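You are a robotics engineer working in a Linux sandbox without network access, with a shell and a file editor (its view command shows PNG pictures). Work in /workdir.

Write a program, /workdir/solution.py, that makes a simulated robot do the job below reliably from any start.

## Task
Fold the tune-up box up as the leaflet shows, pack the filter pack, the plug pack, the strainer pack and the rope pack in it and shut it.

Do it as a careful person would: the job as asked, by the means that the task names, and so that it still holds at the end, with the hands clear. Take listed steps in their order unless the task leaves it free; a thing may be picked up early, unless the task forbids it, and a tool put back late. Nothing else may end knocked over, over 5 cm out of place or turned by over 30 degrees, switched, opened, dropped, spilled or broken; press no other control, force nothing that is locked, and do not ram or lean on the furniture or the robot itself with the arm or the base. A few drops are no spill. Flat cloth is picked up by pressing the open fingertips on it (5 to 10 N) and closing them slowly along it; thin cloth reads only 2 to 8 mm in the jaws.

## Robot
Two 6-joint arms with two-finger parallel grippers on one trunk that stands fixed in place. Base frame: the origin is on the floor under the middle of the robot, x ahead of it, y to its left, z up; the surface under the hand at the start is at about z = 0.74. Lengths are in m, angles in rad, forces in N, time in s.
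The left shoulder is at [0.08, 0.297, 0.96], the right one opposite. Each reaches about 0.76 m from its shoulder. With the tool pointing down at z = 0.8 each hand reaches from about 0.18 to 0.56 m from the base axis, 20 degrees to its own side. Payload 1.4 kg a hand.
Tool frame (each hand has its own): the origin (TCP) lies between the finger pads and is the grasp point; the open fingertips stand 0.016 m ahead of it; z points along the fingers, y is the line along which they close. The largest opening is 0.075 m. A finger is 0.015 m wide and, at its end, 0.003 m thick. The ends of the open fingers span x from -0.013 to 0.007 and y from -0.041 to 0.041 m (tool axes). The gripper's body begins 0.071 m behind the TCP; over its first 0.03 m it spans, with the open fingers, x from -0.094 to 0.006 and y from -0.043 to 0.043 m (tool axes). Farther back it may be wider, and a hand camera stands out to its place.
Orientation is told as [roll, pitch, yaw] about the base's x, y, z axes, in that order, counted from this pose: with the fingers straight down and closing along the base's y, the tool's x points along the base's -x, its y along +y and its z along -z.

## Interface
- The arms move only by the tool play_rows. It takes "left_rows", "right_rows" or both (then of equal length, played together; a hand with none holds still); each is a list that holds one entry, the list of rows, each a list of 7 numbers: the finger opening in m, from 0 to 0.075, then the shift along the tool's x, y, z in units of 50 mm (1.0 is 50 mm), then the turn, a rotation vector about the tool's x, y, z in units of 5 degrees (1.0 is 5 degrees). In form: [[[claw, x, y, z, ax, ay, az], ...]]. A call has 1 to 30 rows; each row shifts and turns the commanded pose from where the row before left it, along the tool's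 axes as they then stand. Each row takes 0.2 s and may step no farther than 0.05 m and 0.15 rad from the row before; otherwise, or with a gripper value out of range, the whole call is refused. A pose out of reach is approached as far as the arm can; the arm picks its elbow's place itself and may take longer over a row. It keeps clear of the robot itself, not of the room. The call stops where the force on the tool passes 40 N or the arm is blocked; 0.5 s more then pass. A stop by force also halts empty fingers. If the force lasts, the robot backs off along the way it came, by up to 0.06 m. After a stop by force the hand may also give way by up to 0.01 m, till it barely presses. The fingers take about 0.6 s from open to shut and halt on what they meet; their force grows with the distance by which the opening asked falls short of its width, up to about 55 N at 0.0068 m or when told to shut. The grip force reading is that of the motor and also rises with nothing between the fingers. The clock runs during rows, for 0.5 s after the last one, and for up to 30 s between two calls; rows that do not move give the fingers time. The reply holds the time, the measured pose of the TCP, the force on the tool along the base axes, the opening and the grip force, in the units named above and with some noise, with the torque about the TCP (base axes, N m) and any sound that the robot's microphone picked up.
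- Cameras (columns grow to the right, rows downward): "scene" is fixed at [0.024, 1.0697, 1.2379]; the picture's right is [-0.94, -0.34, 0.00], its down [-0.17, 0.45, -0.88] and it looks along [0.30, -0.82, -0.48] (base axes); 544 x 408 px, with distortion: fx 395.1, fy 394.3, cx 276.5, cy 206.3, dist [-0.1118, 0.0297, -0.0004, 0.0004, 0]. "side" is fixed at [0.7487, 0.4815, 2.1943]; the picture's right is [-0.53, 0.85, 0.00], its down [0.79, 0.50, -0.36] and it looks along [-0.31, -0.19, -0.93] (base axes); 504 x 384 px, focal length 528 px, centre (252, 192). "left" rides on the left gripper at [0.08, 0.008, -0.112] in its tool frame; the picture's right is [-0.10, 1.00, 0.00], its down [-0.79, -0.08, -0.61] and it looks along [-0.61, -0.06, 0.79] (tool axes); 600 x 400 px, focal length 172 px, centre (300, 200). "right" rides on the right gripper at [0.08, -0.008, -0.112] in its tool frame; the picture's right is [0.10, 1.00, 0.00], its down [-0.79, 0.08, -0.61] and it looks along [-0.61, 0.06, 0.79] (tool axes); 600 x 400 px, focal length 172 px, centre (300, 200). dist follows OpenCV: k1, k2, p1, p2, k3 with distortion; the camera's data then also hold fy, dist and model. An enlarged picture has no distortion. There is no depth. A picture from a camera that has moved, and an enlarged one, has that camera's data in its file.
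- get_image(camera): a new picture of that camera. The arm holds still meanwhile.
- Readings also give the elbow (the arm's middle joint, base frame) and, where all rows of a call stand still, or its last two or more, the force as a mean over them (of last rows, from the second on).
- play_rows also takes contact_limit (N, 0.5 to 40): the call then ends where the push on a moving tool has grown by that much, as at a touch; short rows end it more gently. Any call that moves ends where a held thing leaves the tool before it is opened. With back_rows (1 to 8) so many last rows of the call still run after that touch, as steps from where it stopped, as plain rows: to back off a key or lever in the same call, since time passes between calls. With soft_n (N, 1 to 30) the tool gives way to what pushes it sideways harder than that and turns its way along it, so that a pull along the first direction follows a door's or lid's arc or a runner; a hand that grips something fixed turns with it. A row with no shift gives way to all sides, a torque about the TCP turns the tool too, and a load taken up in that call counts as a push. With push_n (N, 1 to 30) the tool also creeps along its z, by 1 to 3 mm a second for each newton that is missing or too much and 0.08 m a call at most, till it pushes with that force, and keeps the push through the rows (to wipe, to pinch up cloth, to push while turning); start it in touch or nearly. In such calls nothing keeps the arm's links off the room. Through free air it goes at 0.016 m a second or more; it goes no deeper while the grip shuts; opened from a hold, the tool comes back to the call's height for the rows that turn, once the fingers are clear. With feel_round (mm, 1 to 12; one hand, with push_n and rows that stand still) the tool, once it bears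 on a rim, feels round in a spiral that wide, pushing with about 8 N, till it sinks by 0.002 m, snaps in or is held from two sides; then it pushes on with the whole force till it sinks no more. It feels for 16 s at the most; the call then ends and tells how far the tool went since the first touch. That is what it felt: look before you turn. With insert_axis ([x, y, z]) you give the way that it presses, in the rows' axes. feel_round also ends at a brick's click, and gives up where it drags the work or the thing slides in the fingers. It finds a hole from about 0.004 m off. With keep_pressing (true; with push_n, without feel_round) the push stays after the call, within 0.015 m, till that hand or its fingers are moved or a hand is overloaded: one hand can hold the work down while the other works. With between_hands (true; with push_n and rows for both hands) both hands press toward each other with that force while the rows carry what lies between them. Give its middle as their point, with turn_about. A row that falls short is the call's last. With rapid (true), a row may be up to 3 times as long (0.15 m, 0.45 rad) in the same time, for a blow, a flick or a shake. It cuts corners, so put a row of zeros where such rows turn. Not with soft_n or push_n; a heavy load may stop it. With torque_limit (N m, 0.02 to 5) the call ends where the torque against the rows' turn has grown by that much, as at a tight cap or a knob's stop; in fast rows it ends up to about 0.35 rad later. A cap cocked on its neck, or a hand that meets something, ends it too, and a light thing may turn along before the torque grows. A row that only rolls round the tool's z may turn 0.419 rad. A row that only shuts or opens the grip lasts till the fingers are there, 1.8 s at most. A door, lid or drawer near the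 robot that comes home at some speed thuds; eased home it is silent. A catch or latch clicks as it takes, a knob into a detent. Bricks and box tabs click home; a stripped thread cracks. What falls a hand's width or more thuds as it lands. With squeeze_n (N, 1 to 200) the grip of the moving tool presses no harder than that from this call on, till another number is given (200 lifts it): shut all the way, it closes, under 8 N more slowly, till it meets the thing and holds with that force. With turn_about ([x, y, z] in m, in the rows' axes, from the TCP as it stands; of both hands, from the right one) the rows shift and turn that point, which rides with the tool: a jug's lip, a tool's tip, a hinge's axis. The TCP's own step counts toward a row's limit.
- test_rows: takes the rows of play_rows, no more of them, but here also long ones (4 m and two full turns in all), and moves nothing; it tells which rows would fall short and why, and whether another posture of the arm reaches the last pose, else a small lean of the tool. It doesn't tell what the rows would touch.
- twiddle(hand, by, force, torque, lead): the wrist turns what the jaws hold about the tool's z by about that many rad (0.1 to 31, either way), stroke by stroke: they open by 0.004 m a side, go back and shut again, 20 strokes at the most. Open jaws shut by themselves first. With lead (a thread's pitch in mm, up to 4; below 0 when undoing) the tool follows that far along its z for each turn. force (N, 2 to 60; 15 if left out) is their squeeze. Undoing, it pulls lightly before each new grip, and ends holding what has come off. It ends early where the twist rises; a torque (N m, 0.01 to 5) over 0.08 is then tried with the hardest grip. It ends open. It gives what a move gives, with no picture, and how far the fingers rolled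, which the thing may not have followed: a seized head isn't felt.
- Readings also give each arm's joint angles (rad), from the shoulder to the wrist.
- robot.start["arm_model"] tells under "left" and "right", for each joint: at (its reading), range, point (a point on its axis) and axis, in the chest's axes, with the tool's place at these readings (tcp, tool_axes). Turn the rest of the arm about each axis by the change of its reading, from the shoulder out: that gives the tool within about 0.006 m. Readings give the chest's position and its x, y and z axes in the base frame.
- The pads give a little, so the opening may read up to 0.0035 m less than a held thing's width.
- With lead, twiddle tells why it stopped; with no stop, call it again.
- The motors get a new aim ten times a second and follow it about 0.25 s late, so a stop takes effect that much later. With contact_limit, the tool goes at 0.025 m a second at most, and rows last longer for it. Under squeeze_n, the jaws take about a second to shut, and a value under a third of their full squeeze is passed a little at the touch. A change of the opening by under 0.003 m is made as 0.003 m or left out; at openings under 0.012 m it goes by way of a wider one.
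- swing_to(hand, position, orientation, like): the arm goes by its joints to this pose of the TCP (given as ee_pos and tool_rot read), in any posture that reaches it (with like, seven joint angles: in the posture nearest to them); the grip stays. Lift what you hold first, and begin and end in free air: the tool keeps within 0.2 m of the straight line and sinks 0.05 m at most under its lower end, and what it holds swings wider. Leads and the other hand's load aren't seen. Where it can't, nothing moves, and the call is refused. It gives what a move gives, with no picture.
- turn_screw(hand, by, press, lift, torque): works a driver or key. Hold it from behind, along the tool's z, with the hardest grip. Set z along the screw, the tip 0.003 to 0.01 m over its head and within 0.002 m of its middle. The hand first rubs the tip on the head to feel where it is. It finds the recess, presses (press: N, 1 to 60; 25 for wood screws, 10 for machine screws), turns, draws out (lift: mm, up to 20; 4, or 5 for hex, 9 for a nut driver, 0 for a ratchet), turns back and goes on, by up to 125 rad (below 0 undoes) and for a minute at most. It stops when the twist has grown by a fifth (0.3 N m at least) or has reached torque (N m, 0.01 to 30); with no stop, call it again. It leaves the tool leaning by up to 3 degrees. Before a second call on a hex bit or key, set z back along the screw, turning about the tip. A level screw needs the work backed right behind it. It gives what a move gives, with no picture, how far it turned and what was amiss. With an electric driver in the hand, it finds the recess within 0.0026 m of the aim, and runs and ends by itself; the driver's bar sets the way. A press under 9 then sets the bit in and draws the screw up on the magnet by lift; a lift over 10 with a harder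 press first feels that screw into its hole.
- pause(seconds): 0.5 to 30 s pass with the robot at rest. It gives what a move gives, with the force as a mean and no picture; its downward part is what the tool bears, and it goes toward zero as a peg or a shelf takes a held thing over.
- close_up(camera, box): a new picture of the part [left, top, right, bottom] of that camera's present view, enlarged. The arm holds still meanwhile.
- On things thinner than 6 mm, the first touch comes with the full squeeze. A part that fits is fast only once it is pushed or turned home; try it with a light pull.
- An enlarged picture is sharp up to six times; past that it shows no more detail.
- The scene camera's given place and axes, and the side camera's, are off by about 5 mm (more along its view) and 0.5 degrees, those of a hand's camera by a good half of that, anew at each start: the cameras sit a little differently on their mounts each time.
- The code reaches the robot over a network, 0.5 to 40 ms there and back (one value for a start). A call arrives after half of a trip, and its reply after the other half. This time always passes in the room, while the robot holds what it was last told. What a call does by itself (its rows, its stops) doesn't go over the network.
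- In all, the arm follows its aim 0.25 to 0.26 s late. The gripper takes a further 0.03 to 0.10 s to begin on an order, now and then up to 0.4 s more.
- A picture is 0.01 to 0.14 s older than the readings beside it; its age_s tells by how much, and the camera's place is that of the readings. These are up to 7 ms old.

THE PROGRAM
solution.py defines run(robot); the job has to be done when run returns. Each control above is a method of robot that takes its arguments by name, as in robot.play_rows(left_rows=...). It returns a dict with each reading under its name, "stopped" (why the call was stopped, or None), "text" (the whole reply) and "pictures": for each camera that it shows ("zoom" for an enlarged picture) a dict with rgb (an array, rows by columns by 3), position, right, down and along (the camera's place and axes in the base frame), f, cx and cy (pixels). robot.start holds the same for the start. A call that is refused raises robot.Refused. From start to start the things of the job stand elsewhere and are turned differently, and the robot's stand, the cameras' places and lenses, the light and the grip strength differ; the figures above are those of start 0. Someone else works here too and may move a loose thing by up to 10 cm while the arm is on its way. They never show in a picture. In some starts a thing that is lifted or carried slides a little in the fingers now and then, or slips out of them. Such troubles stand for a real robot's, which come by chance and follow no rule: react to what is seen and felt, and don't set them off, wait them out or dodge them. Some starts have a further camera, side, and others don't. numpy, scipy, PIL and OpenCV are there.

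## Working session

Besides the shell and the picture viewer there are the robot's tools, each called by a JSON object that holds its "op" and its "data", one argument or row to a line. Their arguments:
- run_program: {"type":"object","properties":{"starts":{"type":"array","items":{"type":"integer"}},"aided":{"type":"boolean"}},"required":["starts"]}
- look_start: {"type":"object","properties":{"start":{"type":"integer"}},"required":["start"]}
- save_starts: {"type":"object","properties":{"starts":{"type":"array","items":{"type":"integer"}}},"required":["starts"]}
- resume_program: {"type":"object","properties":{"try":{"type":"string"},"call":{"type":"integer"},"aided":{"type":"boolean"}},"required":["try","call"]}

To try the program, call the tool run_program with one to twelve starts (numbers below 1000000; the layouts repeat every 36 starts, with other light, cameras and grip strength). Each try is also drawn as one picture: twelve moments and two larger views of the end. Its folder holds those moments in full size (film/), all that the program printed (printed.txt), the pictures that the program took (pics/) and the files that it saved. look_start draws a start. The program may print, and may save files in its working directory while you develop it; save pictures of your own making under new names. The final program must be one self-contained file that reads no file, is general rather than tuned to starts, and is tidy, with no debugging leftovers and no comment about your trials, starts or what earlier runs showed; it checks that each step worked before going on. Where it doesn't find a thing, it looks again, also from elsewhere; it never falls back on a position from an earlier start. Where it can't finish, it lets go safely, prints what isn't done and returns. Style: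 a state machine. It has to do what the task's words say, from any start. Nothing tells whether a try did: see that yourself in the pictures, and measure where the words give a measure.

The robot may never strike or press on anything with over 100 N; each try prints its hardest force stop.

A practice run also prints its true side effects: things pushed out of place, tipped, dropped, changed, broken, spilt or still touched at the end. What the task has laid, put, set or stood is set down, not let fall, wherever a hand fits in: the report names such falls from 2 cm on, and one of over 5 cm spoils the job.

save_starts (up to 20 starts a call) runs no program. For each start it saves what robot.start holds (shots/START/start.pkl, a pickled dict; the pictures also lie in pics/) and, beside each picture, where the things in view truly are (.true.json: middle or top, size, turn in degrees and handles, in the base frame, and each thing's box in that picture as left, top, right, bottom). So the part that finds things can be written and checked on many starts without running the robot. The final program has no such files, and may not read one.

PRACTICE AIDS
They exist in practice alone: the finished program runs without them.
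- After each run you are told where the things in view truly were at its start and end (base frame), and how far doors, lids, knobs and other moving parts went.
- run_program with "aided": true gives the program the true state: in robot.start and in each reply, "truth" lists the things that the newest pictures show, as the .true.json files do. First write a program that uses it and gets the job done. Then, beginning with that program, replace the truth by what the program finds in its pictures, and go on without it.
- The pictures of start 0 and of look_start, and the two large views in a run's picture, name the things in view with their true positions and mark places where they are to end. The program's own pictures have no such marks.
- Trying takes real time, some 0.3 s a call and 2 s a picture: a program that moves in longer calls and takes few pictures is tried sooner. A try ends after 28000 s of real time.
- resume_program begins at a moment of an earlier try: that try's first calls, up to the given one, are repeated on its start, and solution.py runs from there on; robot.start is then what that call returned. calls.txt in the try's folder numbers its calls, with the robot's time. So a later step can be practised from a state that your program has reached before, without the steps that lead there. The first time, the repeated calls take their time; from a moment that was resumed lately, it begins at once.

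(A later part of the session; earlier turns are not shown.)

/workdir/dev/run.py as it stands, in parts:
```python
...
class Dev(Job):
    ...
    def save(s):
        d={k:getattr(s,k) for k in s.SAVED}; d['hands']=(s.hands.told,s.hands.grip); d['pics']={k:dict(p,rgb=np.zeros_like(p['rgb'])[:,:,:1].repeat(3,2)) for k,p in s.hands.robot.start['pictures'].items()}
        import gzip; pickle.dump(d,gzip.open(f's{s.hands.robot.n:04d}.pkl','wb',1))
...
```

View /workdir/view/a.png

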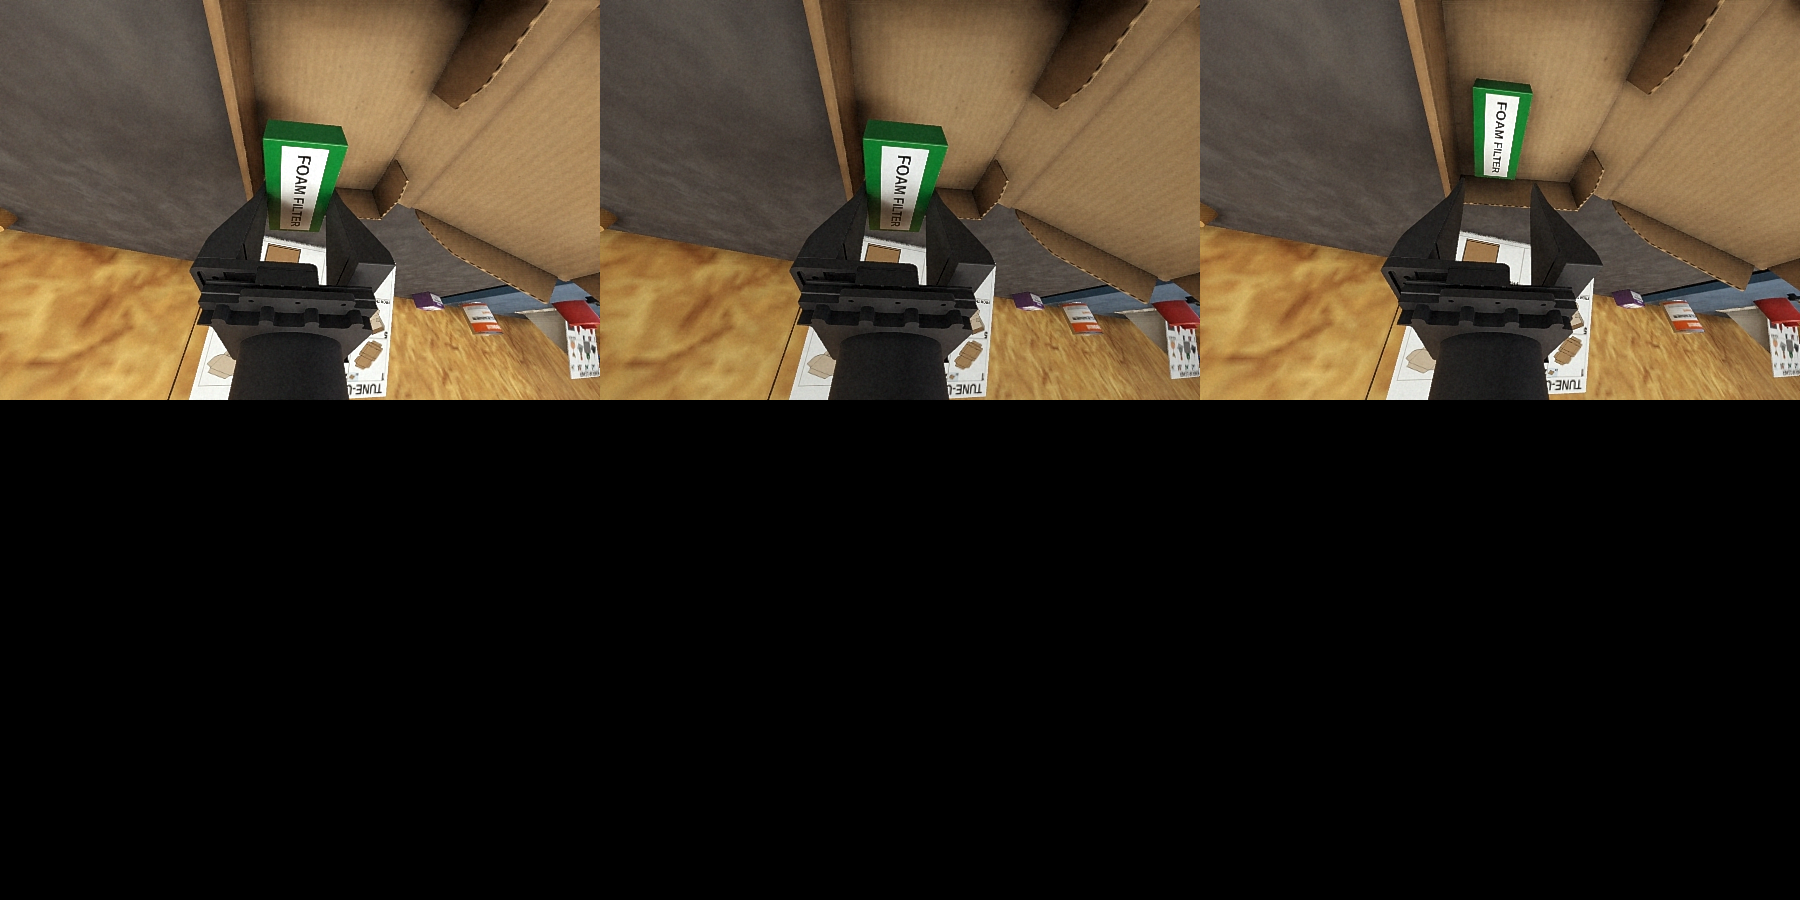

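```bash
cd /workdir; python3 - <<'E'
from PIL import Image
import glob
fs=sorted(glob.glob('/workdir/runs/118_start8/pics/*.png'),key=lambda f:int(f.split('/')[-1].split('_')[0]))
fs=[f for f in fs if 945<=int(f.split('/')[-1].split('_')[0])<=975][:6]
print(fs)
ims=[Image.open(f).convert('RGB') for f in fs]
W=Image.new('RGB',(1800,850))
for i,im in enumerate(ims[:6]):
    im.thumbnail((600,425)); W.paste(im,((i%3)*600,(i//3)*425))
W.save('/workdir/view/a.png')
E
grep -h " down " runs/118_start*/log.txt | awk '{print $4,$5}' | sort | awk '{a[$1]=a[$1]" "$2} END{for(k in a) print k,a[k]}'
```

```text
['/workdir/runs/118_start8/pics/945_right.png', '/workdir/runs/118_start8/pics/946_right.png', '/workdir/runs/118_start8/pics/953_zoom.png', '/workdir/runs/118_start8/pics/954_left.png', '/workdir/runs/118_start8/pics/955_right.png', '/workdir/runs/118_start8/pics/956_scene.png']
strainer  -1.1 -1.8 0.5 0.7 0.7 0.9 1.1 1.5 1.6 1.7 1.8 1.9 1.9 19.0 19.5 19.5 19.5 19.7 19.8 2.2 2.9 20.4 3.2 3.5 4.1 6.0
rope  -0.2 -0.4 -1.9 -4.3 0.1 1.0 1.2 1.3 2.1 2.3 3.2 3.6 3.6 3.9 4.1 8.0
filter  -0.0 -0.1 -0.3 -1.0 -1.1 0.3 0.4 0.6 0.8 0.9 1.3 1.5 2.3 2.3 2.5 3.5 3.5 4.0 6.7 9.4
plug  -0.6 0.1 0.2 0.8 0.9 1.6 2.7 2.8 2.9 2.9 3.0 3.2 3.4 4.0 4.4 5.2 5.3
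0  {R=50 {R=51 {R=52 {R=52 {R=52 {R=52 {R=53 {R=54 {R=55 {R=58
4  {R=53} {R=56 | |
```

View /workdir/view/a.png

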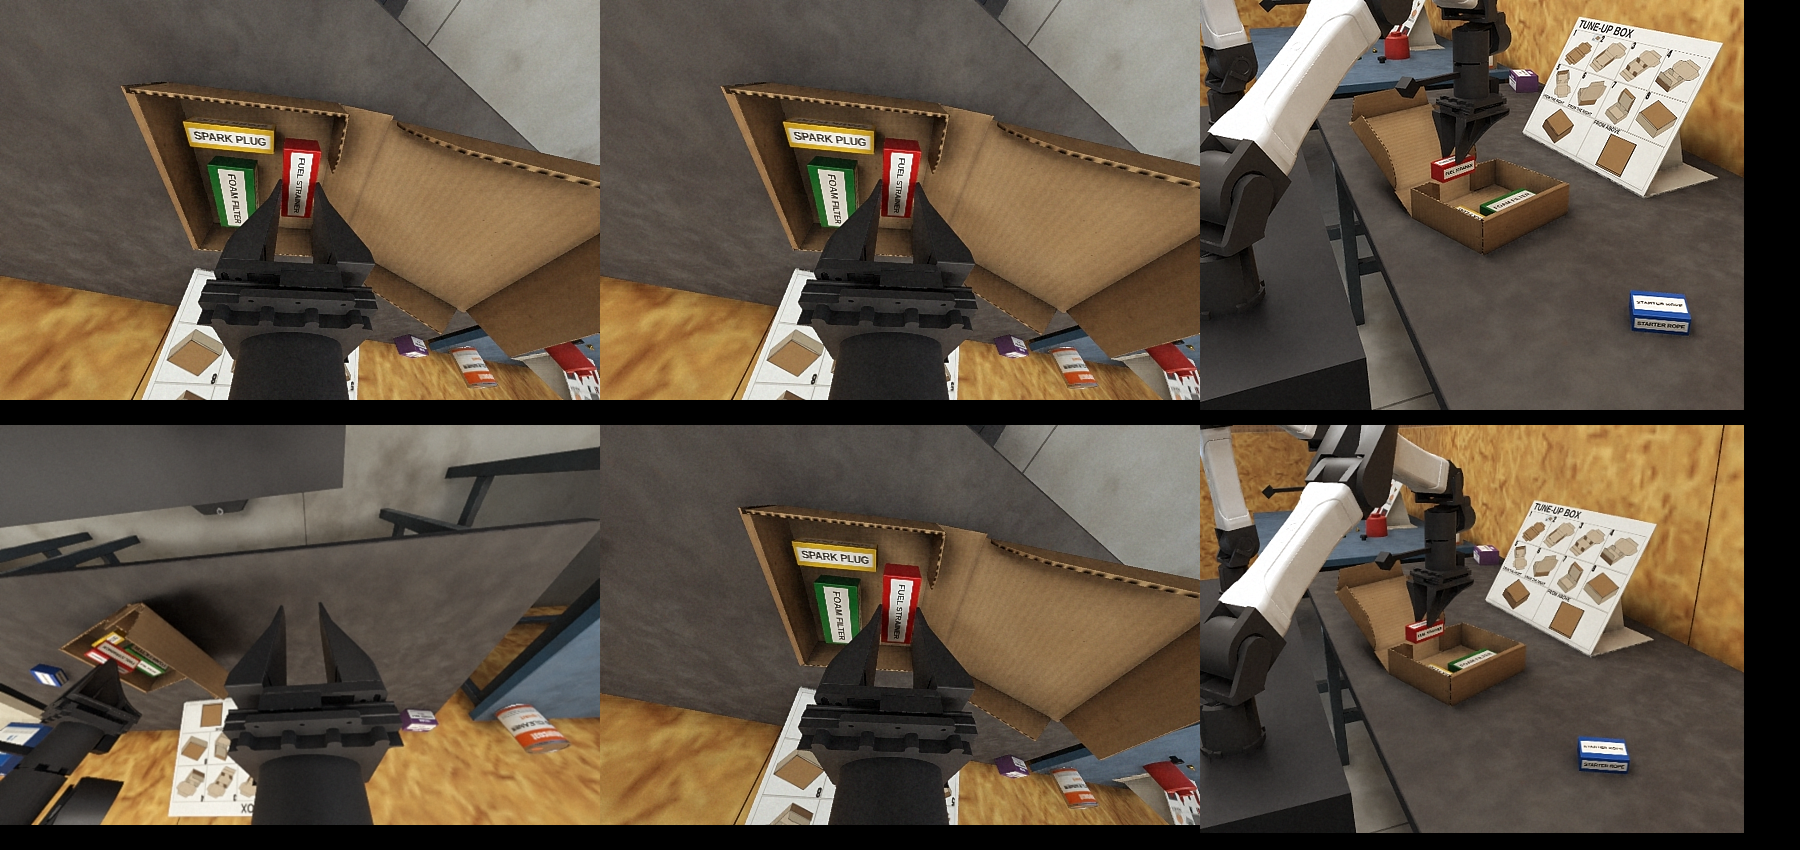

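```bash
cd /workdir; grep -n "contact_limit" src/*.py | cut -c1-170; for r in runs/118_start{1,6,7,10,11,12,14,28,35} runs/112_start{5,9,13,29}; do echo $r; awk '/== shut_lid/{f=1} f' $r/log.txt | grep -E "touched|pressed|swept|^\[[0-9]*\] [0-9]*s    v" | head -5 | cut -c1-150; done
```

```text
src/e_rig.py:43:        if stopped and "left the tool" not in stopped and "contact_limit" not in options:
src/i_pack.py:115:        if self.go(hand, T, settle=1, contact_limit=15):
src/i_pack.py:146:        stopped = self.go(hand, shift(0, 0, -12) @ goal @ grasp, settle=1, contact_limit=10)
runs/118_start1
[865] 1435s    v171 at 368,-20,0 
[869] 1440s touched 0 | r 1,-82,57 F=-1,-1,5 g=0.0/42N
[870] 1441s pressed | r 1,-83,56 F=-1,0,12 g=0.0/42N
[872] 1443s    v172 at 367,-21,1 
[874] 1452s swept {B=90 L=48} | l 0,50,91 F=-1,0,3 g=0.0/42N
runs/118_start6
[911] 1436s    v169 at 370,-19,2 
[915] 1440s touched 0 | r -1,-82,57 F=-1,-1,6 g=0.0/43N
[916] 1441s pressed | r -2,-83,56 F=1,-2,14 g=0.0/43N
[918] 1443s    v170 at 370,-20,2 
[920] 1452s swept {B=90 L=50} | l -1,50,91 F=0,0,3 g=0.0/43N
runs/118_start7
[917] 1464s    v176 at 383,-25,0 
[921] 1469s touched 0 | r -1,-82,57 F=0,-2,5 g=0.0/46N
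[922] 1470s pressed | r -1,-82,55 F=-1,-1,13 g=0.0/46N
[924] 1472s    v177 at 380,-26,0 
[926] 1481s swept {B=90 L=49 nBE=90} | l 0,51,91 F=-1,0,3 g=0.0/41N
runs/118_start10
[841] 1384s    v163 at 385,-27,0 R=79/88 I=99/91
[846] 1389s touched 3 | r -1,-81,57 F=0,-1,6 g=0.0/39N
[847] 1390s pressed | r -1,-81,56 F=1,-1,10 g=0.0/39N
[849] 1393s    v164 at 382,-26,0 R=79/88 I=99/91
[851] 1402s swept {B=90 L=49 nBE=90} | l 0,49,91 F=0,1,4 g=0.0/35N
runs/118_start11
[889] 1420s    v170 at 381,-25,0 
[894] 1426s touched 3 | r 0,-81,57 F=1,-3,9 g=0.0/42N
[895] 1426s pressed | r 0,-82,56 F=1,0,9 g=0.0/41N
[897] 1429s    v171 at 380,-26,0 
[899] 1438s swept {B=90 L=51} | l 1,49,91 F=0,-1,3 g=0.0/39N
runs/118_start12
[872] 1412s    v164 at 389,8,-1 R=80/88 I=99/92
[886] 1426s    v167 at 383,1,-1 R=79/88 I=99/92
[888] 1432s    v168 at 389,2,-1 R=79/88 I=99/92
[902] 1446s    v171 at 383,-2,0 R=79/88 I=99/92
[904] 1452s    v172 at 388,-1,0 R=79/88 I=99/92
runs/118_start14
[953] 1569s    v192 at 438,-29,19 
[958] 1574s touched 3 | r 0,-81,57 F=-3,-1,7 g=0.0/46N
[959] 1575s pressed | r -1,-82,55 F=1,-1,10 g=0.0/46N
[961] 1579s    v193 at 439,-29,19 
[963] 1588s swept {B=90 L=49} | l 0,48,94 F=0,0,2 g=0.0/46N
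runs/118_start28
[870] 1391s    v171 at 375,3,1  ERR 9,2,0
[875] 1396s touched 3 | r 0,-81,57 F=-2,-4,10 g=0.0/38N
[876] 1397s pressed | r 0,-82,56 F=2,-1,11 g=0.0/38N
[878] 1399s    v172 at 373,3,1  ERR 7,2,0
[880] 1408s swept {B=90 L=51} | l 1,49,92 F=1,0,4 g=0.0/40N
runs/118_start35
[952] 1549s    v179 at 362,-1,-9 R=79/88 I=99/92
[956] 1554s touched 0 | r -1,-82,57 F=0,-2,6 g=0.0/43N
[957] 1555s pressed | r -2,-83,55 F=2,0,11 g=0.0/43N
[959] 1558s    v180 at 361,-2,-9 R=79/88 I=99/92
[961] 1566s swept {B=90 L=51} | l -1,50,89 F=1,1,4 g=0.0/42N
runs/112_start5
[939] 1589s    v208 at 426,-23,1 nBE=53/87
[945] 1595s touched 3 | r 0,-80,57 F=-2,-1,6 g=0.0/42N
[946] 1596s pressed | r -1,-81,56 F=-1,-2,9 g=0.0/42N
[948] 1599s    v209 at 425,-23,1 nBE=53/87
[950] 1607s swept {B=90 L=51} | l 1,48,91 F=-1,-1,4 g=0.0/38N
runs/112_start9
[933] 1502s    v182 at 373,2,3 
[937] 1506s touched 3 | r -1,-82,58 F=-2,-2,5 g=0.0/40N
[938] 1507s pressed | r -1,-83,57 F=3,0,8 g=0.0/41N
[940] 1509s    v183 at 371,1,3 
[942] 1518s swept {B=90 L=51 nBE=90} | l -1,50,89 F=-2,0,3 g=0.0/40N
runs/112_start13
[950] 1542s    v201 at 395,-34,2 nBE=93/86
[955] 1547s touched 3 | r -1,-80,57 F=-1,-2,8 g=0.0/38N
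[956] 1548s pressed | r -1,-81,56 F=2,-2,11 g=0.0/38N
[958] 1550s    v202 at 392,-32,2 nBE=93/86
[960] 1559s swept {B=90 L=50 nBE=90 fBE=90} | l -1,50,91 F=-1,0,3 g=0.0/40N
runs/112_start29
[952] 1553s    v194 at 390,-20,1 nBE=75/87 ERR 9,3,1
[957] 1559s touched 3 | r -1,-80,57 F=-2,-2,10 g=0.0/44N
[958] 1560s pressed | r -1,-81,56 F=0,-1,11 g=0.0/44N
[960] 1562s    v195 at 388,-21,0 nBE=75/87
[962] 1571s swept {B=90 L=52 fBE=90} | l 1,50,91 F=-1,1,3 g=0.0/40N
```

```bash
cd /workdir; sed -n 1,260p src/g_fold.py
```

```text
from f_zeyes import *


# ---------------------------------------------------------------- folding

TIP_POINT = np.array([1.0, 0.0, TIP])
TIP_CORNERS = cuboid((-6, 6), (-3, 3), (0,))
EVERYTHING = ("table", *PANELS)
FLAT = 6.0
STEEP = 39.0
HOVER = 6.0
EAR_PEAK = 148.0
FORK_ANGLE = 85.0
ARMS_APART = 20.0
BACK_AT_REST = 39.0
LOCKED = {"front": 90, "ridge": 80, "inner": 99, "near side": 90, "far side": 90, "near front ear": 90, "far front ear": 90}
SIDES = ("near side", "far side")
PULLING_SPOTS = ((0, 166, 70, 0), (8, 161, 70, 0), (10, 166, -40, 0), (14, 157, 70, 0), (18, 157, -70, 0))    # cost, place
STATIONS = list(itertools.product(range(320, 521, 20), range(-50, 151, 25), range(-30, 31, 10)))

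# The inner fingertip's way round the front crease: its place and its push (inward, upward), the hand's outward
# lean and its opening. It spirals inward, so that the front wall stays short of upright and doesn't crush the ears.
FRONT_SWEEP = ((-124, 4, 0, 0, 35, 0), (-107, 3, 2, 0, 35, 0), (-100, 18, 2, 0, 35, 0), (-88, 38, 2, 0, 35, 0),
               (-72, 59, 2, 0, 35, 10), (-43, 82, 2, 0, 35, 30), (-10, 94, 2, -1, 35, 48), (20, 93, 1.5, -2, 35, 56),
               (37, 80, 0.5, -4, 30, 60), (42, 64, 0, -6, 22, 60), (39, 52, -1, -7, 15, 54), (35, 42, -2, -7, 9, 48),
               (30, 33, -3, -6, 4, 42), (23, 25, -3, -4, 0, 34), (13, 19, -2, -2, 0, 21))
PALM_EDGE = np.array([-94.0, 0.0, -71.0])


def outward_of(crease):
    """The way from a crease to its panel's free edge, in the flat blank."""
    return np.cross(Z, PANELS[crease][2])


def width_of(crease):
    _, point, _, outline = PANELS[crease]
    return 58.3 if crease == "ridge" else ((outline - point[:2]) @ outward_of(crease)[:2]).max()


def spot_on(crease, along, out):
    """A point of the flat blank's underside, so far along a crease and out from it."""
    _, point, axis, _ = PANELS[crease]
    return (point + along * np.abs(axis) + out * outward_of(crease)) * (1, 1, 0)


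class Straddle:
    """Open fingers astride a crease: the inner one stands on the flat card, the outer one beyond the free edge."""

    def __init__(self, estimate, hand, crease, along, side, pitch):
        self.estimate, self.hand, self.crease = estimate, hand, crease
        self.along, self.side, self.pitch = along, side, pitch
        self.place()

    def place(self):
        """Lays out the inner fingertip's spot: by the crease for a low panel, else as far from it as may be."""
        parent, _, axis, _ = PANELS[self.crease]
        F = self.estimate.frames()[parent]
        angles = self.estimate.angles()
        self.angle = angles[self.crease] + angles["inner"] * (self.crease == "ridge")
        self.width = width_of(self.crease)
        span = self.width * cosd(0.88 * self.angle) + 5.5
        self.inset = 7.0 if self.angle < FLAT else 4.0 if self.angle < STEEP else min(0.85 * self.width, OPEN - span)
        self.gap = span + self.inset if self.angle < STEEP else OPEN
        self.point = apply(F, spot_on(self.crease, self.along, -self.inset) + CARD * Z)
        self.axis, self.out = F[:3, :3] @ axis, F[:3, :3] @ outward_of(self.crease)
        self.upright = aim(-Z, self.side * self.axis) @ rot(Y, self.pitch)
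        self.outer_point = self.point + self.gap * self.out

    def inner_tip(self, gap):
        x = np.interp(self.pitch, (-5, 5), (-5, 7))
        return np.array([x, -np.sign(self.upright[:, 1] @ self.out) * gap / 2, TIP])

    def pose(self, roll, gap=None, height=0.0):
        return tip_pose(rot(self.axis, roll) @ self.upright, self.point + height * Z, self.inner_tip(gap or self.gap))

    def stand_at(self, T, gap):
        """Takes over the spot where the inner fingertip really stands."""
        self.point = apply(T, self.inner_tip(gap))

    def stuck_gap(self, roll, first_roll=0.0):
        """The opening at a roll, while the free edge keeps the place on the outer pad that it had at first."""
        across = self.width * sind(self.angle - first_roll) + self.inset * (sind(roll) - sind(first_roll)) - CARD
        return self.inset * cosd(roll) + math.sqrt(max(self.width ** 2 - across ** 2, 0))


class Folder(Eyes):
    """Folds the blank."""

    holder = None                       # the hand that last held the blank down
    caution = 0.0                       # what a plan has to have to spare; more after a trouble

    # -- choosing postures

    def low_panels(self):
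        """The table and the panels that lie on it."""
        return ["table"] + [name for name, slab in zip(PANELS, panel_slabs(self.estimate.frames()))
                            if slab[:, 2].max() < TABLE_Z + 14]

    def floor_holds(self, hand, spots, blocks):
        """Ways to hold the floor down with closed fingers, each as (ease, cost, pose)."""
        box, low, holds = self.estimate.box(), self.low_panels(), []
        for (cost, spot), (tilt, R) in itertools.product(spots, leanings((0, 15, 28))):
            if R[1, 2] * side_of(hand) < 0.01 and self.inland(apply(box, (*spot, 0))) > 15:
                T = tip_pose(R, apply(box, (*spot, CARD)), TIP_POINT)
                holds.append((self.ease(hand, [T], 0, low, blocks), cost + 0.12 * tilt, T))
        return holds

    def plan_together(self, hand, jobs, holds, what):
        """Picks a hold for the other hand and, for each job, one of its ways (ease, cost, balls, details)."""
        jobs = [[way for way in ways if way[0] >= 0] for ways in jobs]
        rated = []
        for ease, cost, T in sorted((hold for hold in holds if hold[0] >= 0 and all(jobs)), key=lambda hold: hold[1] - hold[0]):
            if rated and max(score for score, _ in rated) > ease - cost - 2:
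                break
            holder = coarse_balls(other(hand), T, 0)
            picks = []
            for ways in jobs:
                rooms = [min(ease, way[0], ball_gap(way[2], holder) - 12) for way in ways]
                picks.append(max(((room - way[1] if room >= 0 else -99.0, way[3]) for room, way in zip(rooms, ways)),
                                 key=lambda pick: pick[0], default=(-99.0, None)))
            rated.append((min(score for score, _ in picks) - cost, (T, [details for _, details in picks])))
        return self.best(rated, what)

    def way_through(self, hand, poses, gaps, touched, blocks, cost, details):
        ease = self.ease(hand, poses, max(gaps), touched, blocks)
        balls = np.vstack([coarse_balls(hand, T, gap) for T, gap in zip(poses, gaps)]) if ease >= 0 else None
        return ease, cost, balls, details

    # -- holding the blank down

    def press(self, hand, R, point, force, **options):
        """Turns the tool about the point where it touches, and presses down there."""
        T = tip_pose(R, apply(self.where(hand), point), point)
        return self.go(hand, self.pushing(hand, T, -force * Z, point), **{"speed": 60.0, "settle": 1, **options})

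    def bear_down(self, hand, T, force, point=TIP_POINT, within=1.5):
        """Sets a point of the fingers down at a pose, feels the touch and presses."""
        self.home_in(hand, shift(0, 0, HOVER + 4) @ T, within=within)
        free = np.clip(self.hands.force(hand)[2], 0, 4)
        for depth in (-3, 0, 3, 6, 9):
            self.go(hand, shift(0, 0, -depth) @ T, speed=25, settle=1)
            if self.hands.force(hand)[2] > 4.5 + free:
                break
        else:
            raise Trouble("the fingers found nothing to press on")
        self.note(f"#touched {depth}", hand)
        self.press(hand, T[:3, :3], point, force + 0.3 * (force - self.hands.force(hand)[2]))
        self.note("#pressed", hand)

    def hold_down(self, hand, T):
        self.bear_down(hand, self.hover_over(hand, T, 60, 0), 17, within=4)
        self.holder = hand
        self.note("#hold", hand)

    def lift_off(self, hand, height=60.0, gap=None):
        """Stops pressing, opens if asked to, and rises from where the hand really is."""
        T = shift(0, 0, 3) @ self.where(hand)
        self.go(hand, T, speed=120, settle=1)
        if gap is not None:
            self.hands.set_grip(hand, gap, squeeze_n=200)
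        self.rise(hand, height)

    # -- folding a panel up with one hand

    def plan_straddle(self, crease, hands=HANDS):
        blocks, rated = self.blocks(), []
        middle, span = (237, 25) if "wing" in crease else (0, 20 if crease == "ridge" else 50)
        for hand, side, pitch, along in itertools.product(hands, (-1, 1), (-20, -10, 0, 10, 20), (-span, 0, span)):
            p = Straddle(self.estimate, hand, crease, middle + along, side, pitch)
            footing = min(self.inland(p.point) - 12, abs(self.inland(p.outer_point)) - 10 if p.angle < FLAT else 99)
            if footing > self.fussiness:
                poses = [p.pose(0, OPEN, 70), p.pose(-3, height=35), p.pose(-3, height=-8), p.pose(43, 62), p.pose(37, 13)]
                detour = apart(self.where(hand), p.pose(0))[1]
                rated.append((self.ease(hand, poses, OPEN, EVERYTHING, blocks, 20) - 0.25 * abs(pitch) - 0.02 * abs(along)
                              - 0.03 * detour, p))
        return self.best(rated, "fold the " + crease)

    def roll_through(self, p, stages, force, grip=None, **options):
        """Takes the hand through (roll, opening) stages while its inner fingertip keeps pressing."""
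        p.stand_at(self.where(p.hand), self.hands.gap(p.hand))
        aims = [self.pushing(p.hand, p.pose(roll, gap), -force * Z, p.inner_tip(gap)) for roll, gap in stages]
        self.go(p.hand, *aims, grip=grip or [gap for _, gap in stages], **{"speed": 45.0, "turn": 20.0, **options})
        self.note(f"#roll {stages[-1][0]}", p.hand)

    def level(self, p):
        """Rolls a hand that stands on its outer fingertip until the inner one bears most of the load."""
        aimed, middle = self.aimed(p.hand), apply(self.where(p.hand), p.inner_tip(0))
        for roll in np.arange(0.4, 6, 0.4):
            if np.dot(self.hands.reply[p.hand + "_wrist_torque"], p.axis) < 0:
                return
            self.go(p.hand, turn_about(middle, p.axis, roll) @ aimed, settle=1)
            self.note(f"#level {roll:.1f} lever {1000 * np.dot(self.hands.reply[p.hand + '_wrist_torque'], p.axis) / self.hands.force(p.hand)[2]:.0f}")

    def prise(self, p):
        """Stands the outer finger on the table, squeezes the edge of a flat panel and rolls it up."""
        self.bear_down(p.hand, p.pose(-4.5), 22, p.inner_tip(-p.gap))
        self.level(p)
        missing = np.clip(22 - self.hands.force(p.hand)[2], 0, 9)
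        self.go(p.hand, self.pushing(p.hand, self.aimed(p.hand), -missing * Z, p.inner_tip(0)), settle=1)
        self.go(p.hand, grip=p.width - 3, settle=3, squeeze_n=13)
        self.note("#shut", p.hand)
        if self.hands.gap(p.hand) > p.width - 1.5:
            self.roll_up(p, 0.0)

    def lever(self, p):
        """Takes a panel by its edge, which stands clear of the table or juts out over it."""
        roll = 0.0 if p.angle >= FLAT else -9.0
        self.bear_down(p.hand, p.pose(roll), 20, p.inner_tip(p.gap))
        self.roll_through(p, [(roll, p.stuck_gap(roll, roll))], 20, grip=0.55 * p.width, settle=3, squeeze_n=10)
        self.roll_up(p, roll)

    def roll_up(self, p, first_roll):
        """Rolls a panel up by its edge, which sticks to the outer finger, while the inner one is wedged in the crease.

        The wrist sinks from a roll of about ten degrees on, and the joints' friction then eats part of the push."""
        p.stand_at(self.where(p.hand), self.hands.gap(p.hand))
        extra = 0.0
        for roll in (roll for roll in (-3, 5, 10, 15, 20, 26, 33, 40) if roll > first_roll):
            force, gap = np.interp(roll, (5, 12), (22, 27)), min(self.hands.gap(p.hand), p.stuck_gap(roll, first_roll))
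            push = -(force + extra) * Z - 3 * p.out
            self.go(p.hand, self.pushing(p.hand, p.pose(roll, gap), push, p.inner_tip(gap)), grip=0.55 * p.width,
                    squeeze_n=15, speed=45, turn=14)
            extra = np.clip(extra + np.clip(0.7 * (force - self.hands.force(p.hand)[2]), -5, 4), -6, 9)
            self.note(f"#roll {roll}", p.hand)
        self.hands.pause(5)
        self.roll_through(p, [(39, self.hands.gap(p.hand) + 8)], 0, grip=self.hands.gap(p.hand) + 8, settle=1)
        self.roll_through(p, [(39, min(OPEN, p.width + p.inset + 6))], 0, squeeze_n=200)
        self.go(p.hand, self.where(p.hand) @ shift(0, 0, -25), speed=100)

    def clamp(self, p, fully):
        """Bends a raised panel over with the outer finger: to a right angle, or as far as it goes."""
        roll = 35.0 if fully else 16.0
        self.bear_down(p.hand, p.pose(0), 16, p.inner_tip(OPEN))
        parallel = p.inset * cosd(roll) + 5
        self.roll_through(p, [(0, 66), (9, 54), (min(roll, 18), 0.5 * (54 + parallel))], 16, squeeze_n=14)
        if fully:
            self.roll_through(p, [(roll, parallel)], 15)
            self.roll_through(p, [(roll, 13)], 15)
        self.hands.pause(10)
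        self.note("held", p.hand)
        self.roll_through(p, [(roll, 48), (12, 68)], 8, squeeze_n=200)

    def bend(self, p):
        """One go at bending a panel farther over."""
        self.park(other(p.hand))
        self.travel(p.hand, p.pose(0, height=65), grip=p.gap)
        self.look(p.hand)
        p.place()
        self.hands.set_grip(p.hand, p.gap, squeeze_n=200)
        self.disturbed(p.crease)
        if p.angle >= STEEP:
            self.clamp(p, fully=p.crease != "flap")
        elif p.angle >= FLAT or self.inland(p.outer_point) < 0:
            self.lever(p)
        else:
            self.prise(p)
        self.go(p.hand, shift(0, 0, 25) @ self.where(p.hand), p.pose(0, OPEN, 70), grip=OPEN, speed=100, settle=1,
                squeeze_n=200)
        self.rebase(p.hand)
        self.look(p.hand)
```

```bash
cd /workdir; awk -F'[][]' '$2>=856' runs/118_start12/log.txt | grep -v "sight\|best" | cut -c1-150 | head -40; grep -c ERR runs/118_start*/log.txt; grep -h "   v[0-9]" runs/118_start12/log.txt | awk '{print $1,$3,$5,$(NF-1),$NF}' | grep ERR | tail -12
```

```text
[858] 1389s took rope | r -123,-345,7 F=-1,-1,1 g=48.7/13N
[859] 1390s == pack
[862] 1398s fit r 0 0.91 d=-3,1,0
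[862] 1398s    v161 at 388,7,0 R=80/88 I=99/92
[863] 1398s held rope 1,3,0 0,0,0 10.1 0.61
[867] 1403s    !! stopped in row 2 (right hand): the force changed by as much as was asked; the  | r 41,37,13 F=3,2,2 g=49.0/13N
[867] 1403s down rope 3.6 | r 41,37,13 F=3,2,2 g=49.0/13N
[870] 1406s    p163 rope off by 2,-1 0
[870] 1406s == pack
[870] 1406s == shut_lid
[872] 1412s fit r 0 0.88 d=2,1,0
[872] 1412s    v164 at 389,8,-1 R=80/88 I=99/92
[879] 1419s RECOVER the fingers found nothing to press on
[886] 1426s fit s+l+r 130 0.89 d=-6,-7,0 <moved 1,-5,0>
[886] 1426s    v167 at 383,1,-1 R=79/88 I=99/92
[886] 1426s == shut_lid
[888] 1432s fit r 0 0.92 d=6,1,0
[888] 1432s    v168 at 389,2,-1 R=79/88 I=99/92
[895] 1439s RECOVER the fingers found nothing to press on
[902] 1446s fit s+l+r 130 0.91 d=-6,-4,0 <moved -1,-2,0>
[902] 1446s    v171 at 383,-2,0 R=79/88 I=99/92
[902] 1446s == shut_lid
[904] 1452s fit r 0 0.93 d=5,1,0
[904] 1452s    v172 at 388,-1,0 R=79/88 I=99/92
[910] 1458s RECOVER the fingers found nothing to press on
[917] 1465s fit s+l+r 130 0.89 d=-6,-3,0 <moved 0,-3,1>
[917] 1465s    v175 at 383,-4,0 R=79/88 I=99/92
[917] 1465s == shut_lid
[919] 1472s fit r 0 0.95 d=5,1,0
[919] 1472s    v176 at 388,-3,0 R=79/88 I=99/92
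[926] 1479s RECOVER the fingers found nothing to press on
[933] 1486s fit s+l+r 130 0.90 d=-5,-4,0 <moved 0,-3,0>
[933] 1486s    v179 at 383,-7,0 R=79/88 I=99/92
[933] 1486s == shut_lid
[933] 1486s END shut_lid
runs/118_start1/log.txt:20
runs/118_start10/log.txt:20
runs/118_start11/log.txt:2
runs/118_start12/log.txt:20
runs/118_start14/log.txt:2
runs/118_start28/log.txt:56
runs/118_start35/log.txt:1
runs/118_start6/log.txt:4
runs/118_start7/log.txt:1
runs/118_start8/log.txt:4
[24] v17 408,307,10 ERR -10,0,1
[26] v18 409,308,10 ERR -9,1,1
[29] v19 410,311,10 ERR -8,4,1
[31] v20 411,311,10 ERR -7,4,1
[33] v21 411,311,10 ERR -7,4,1
[35] v22 411,310,10 ERR -7,3,1
[37] v23 410,311,10 ERR -8,4,1
[40] v24 410,309,10 ERR -8,2,1
[42] v26 411,309,10 ERR -7,2,1
[345] v78 412,313,7 ERR -7,1,-1
[521] v107 392,3,-1 ERR -7,-1,-1
[824] v151 380,4,0 ERR -9,-2,0
```

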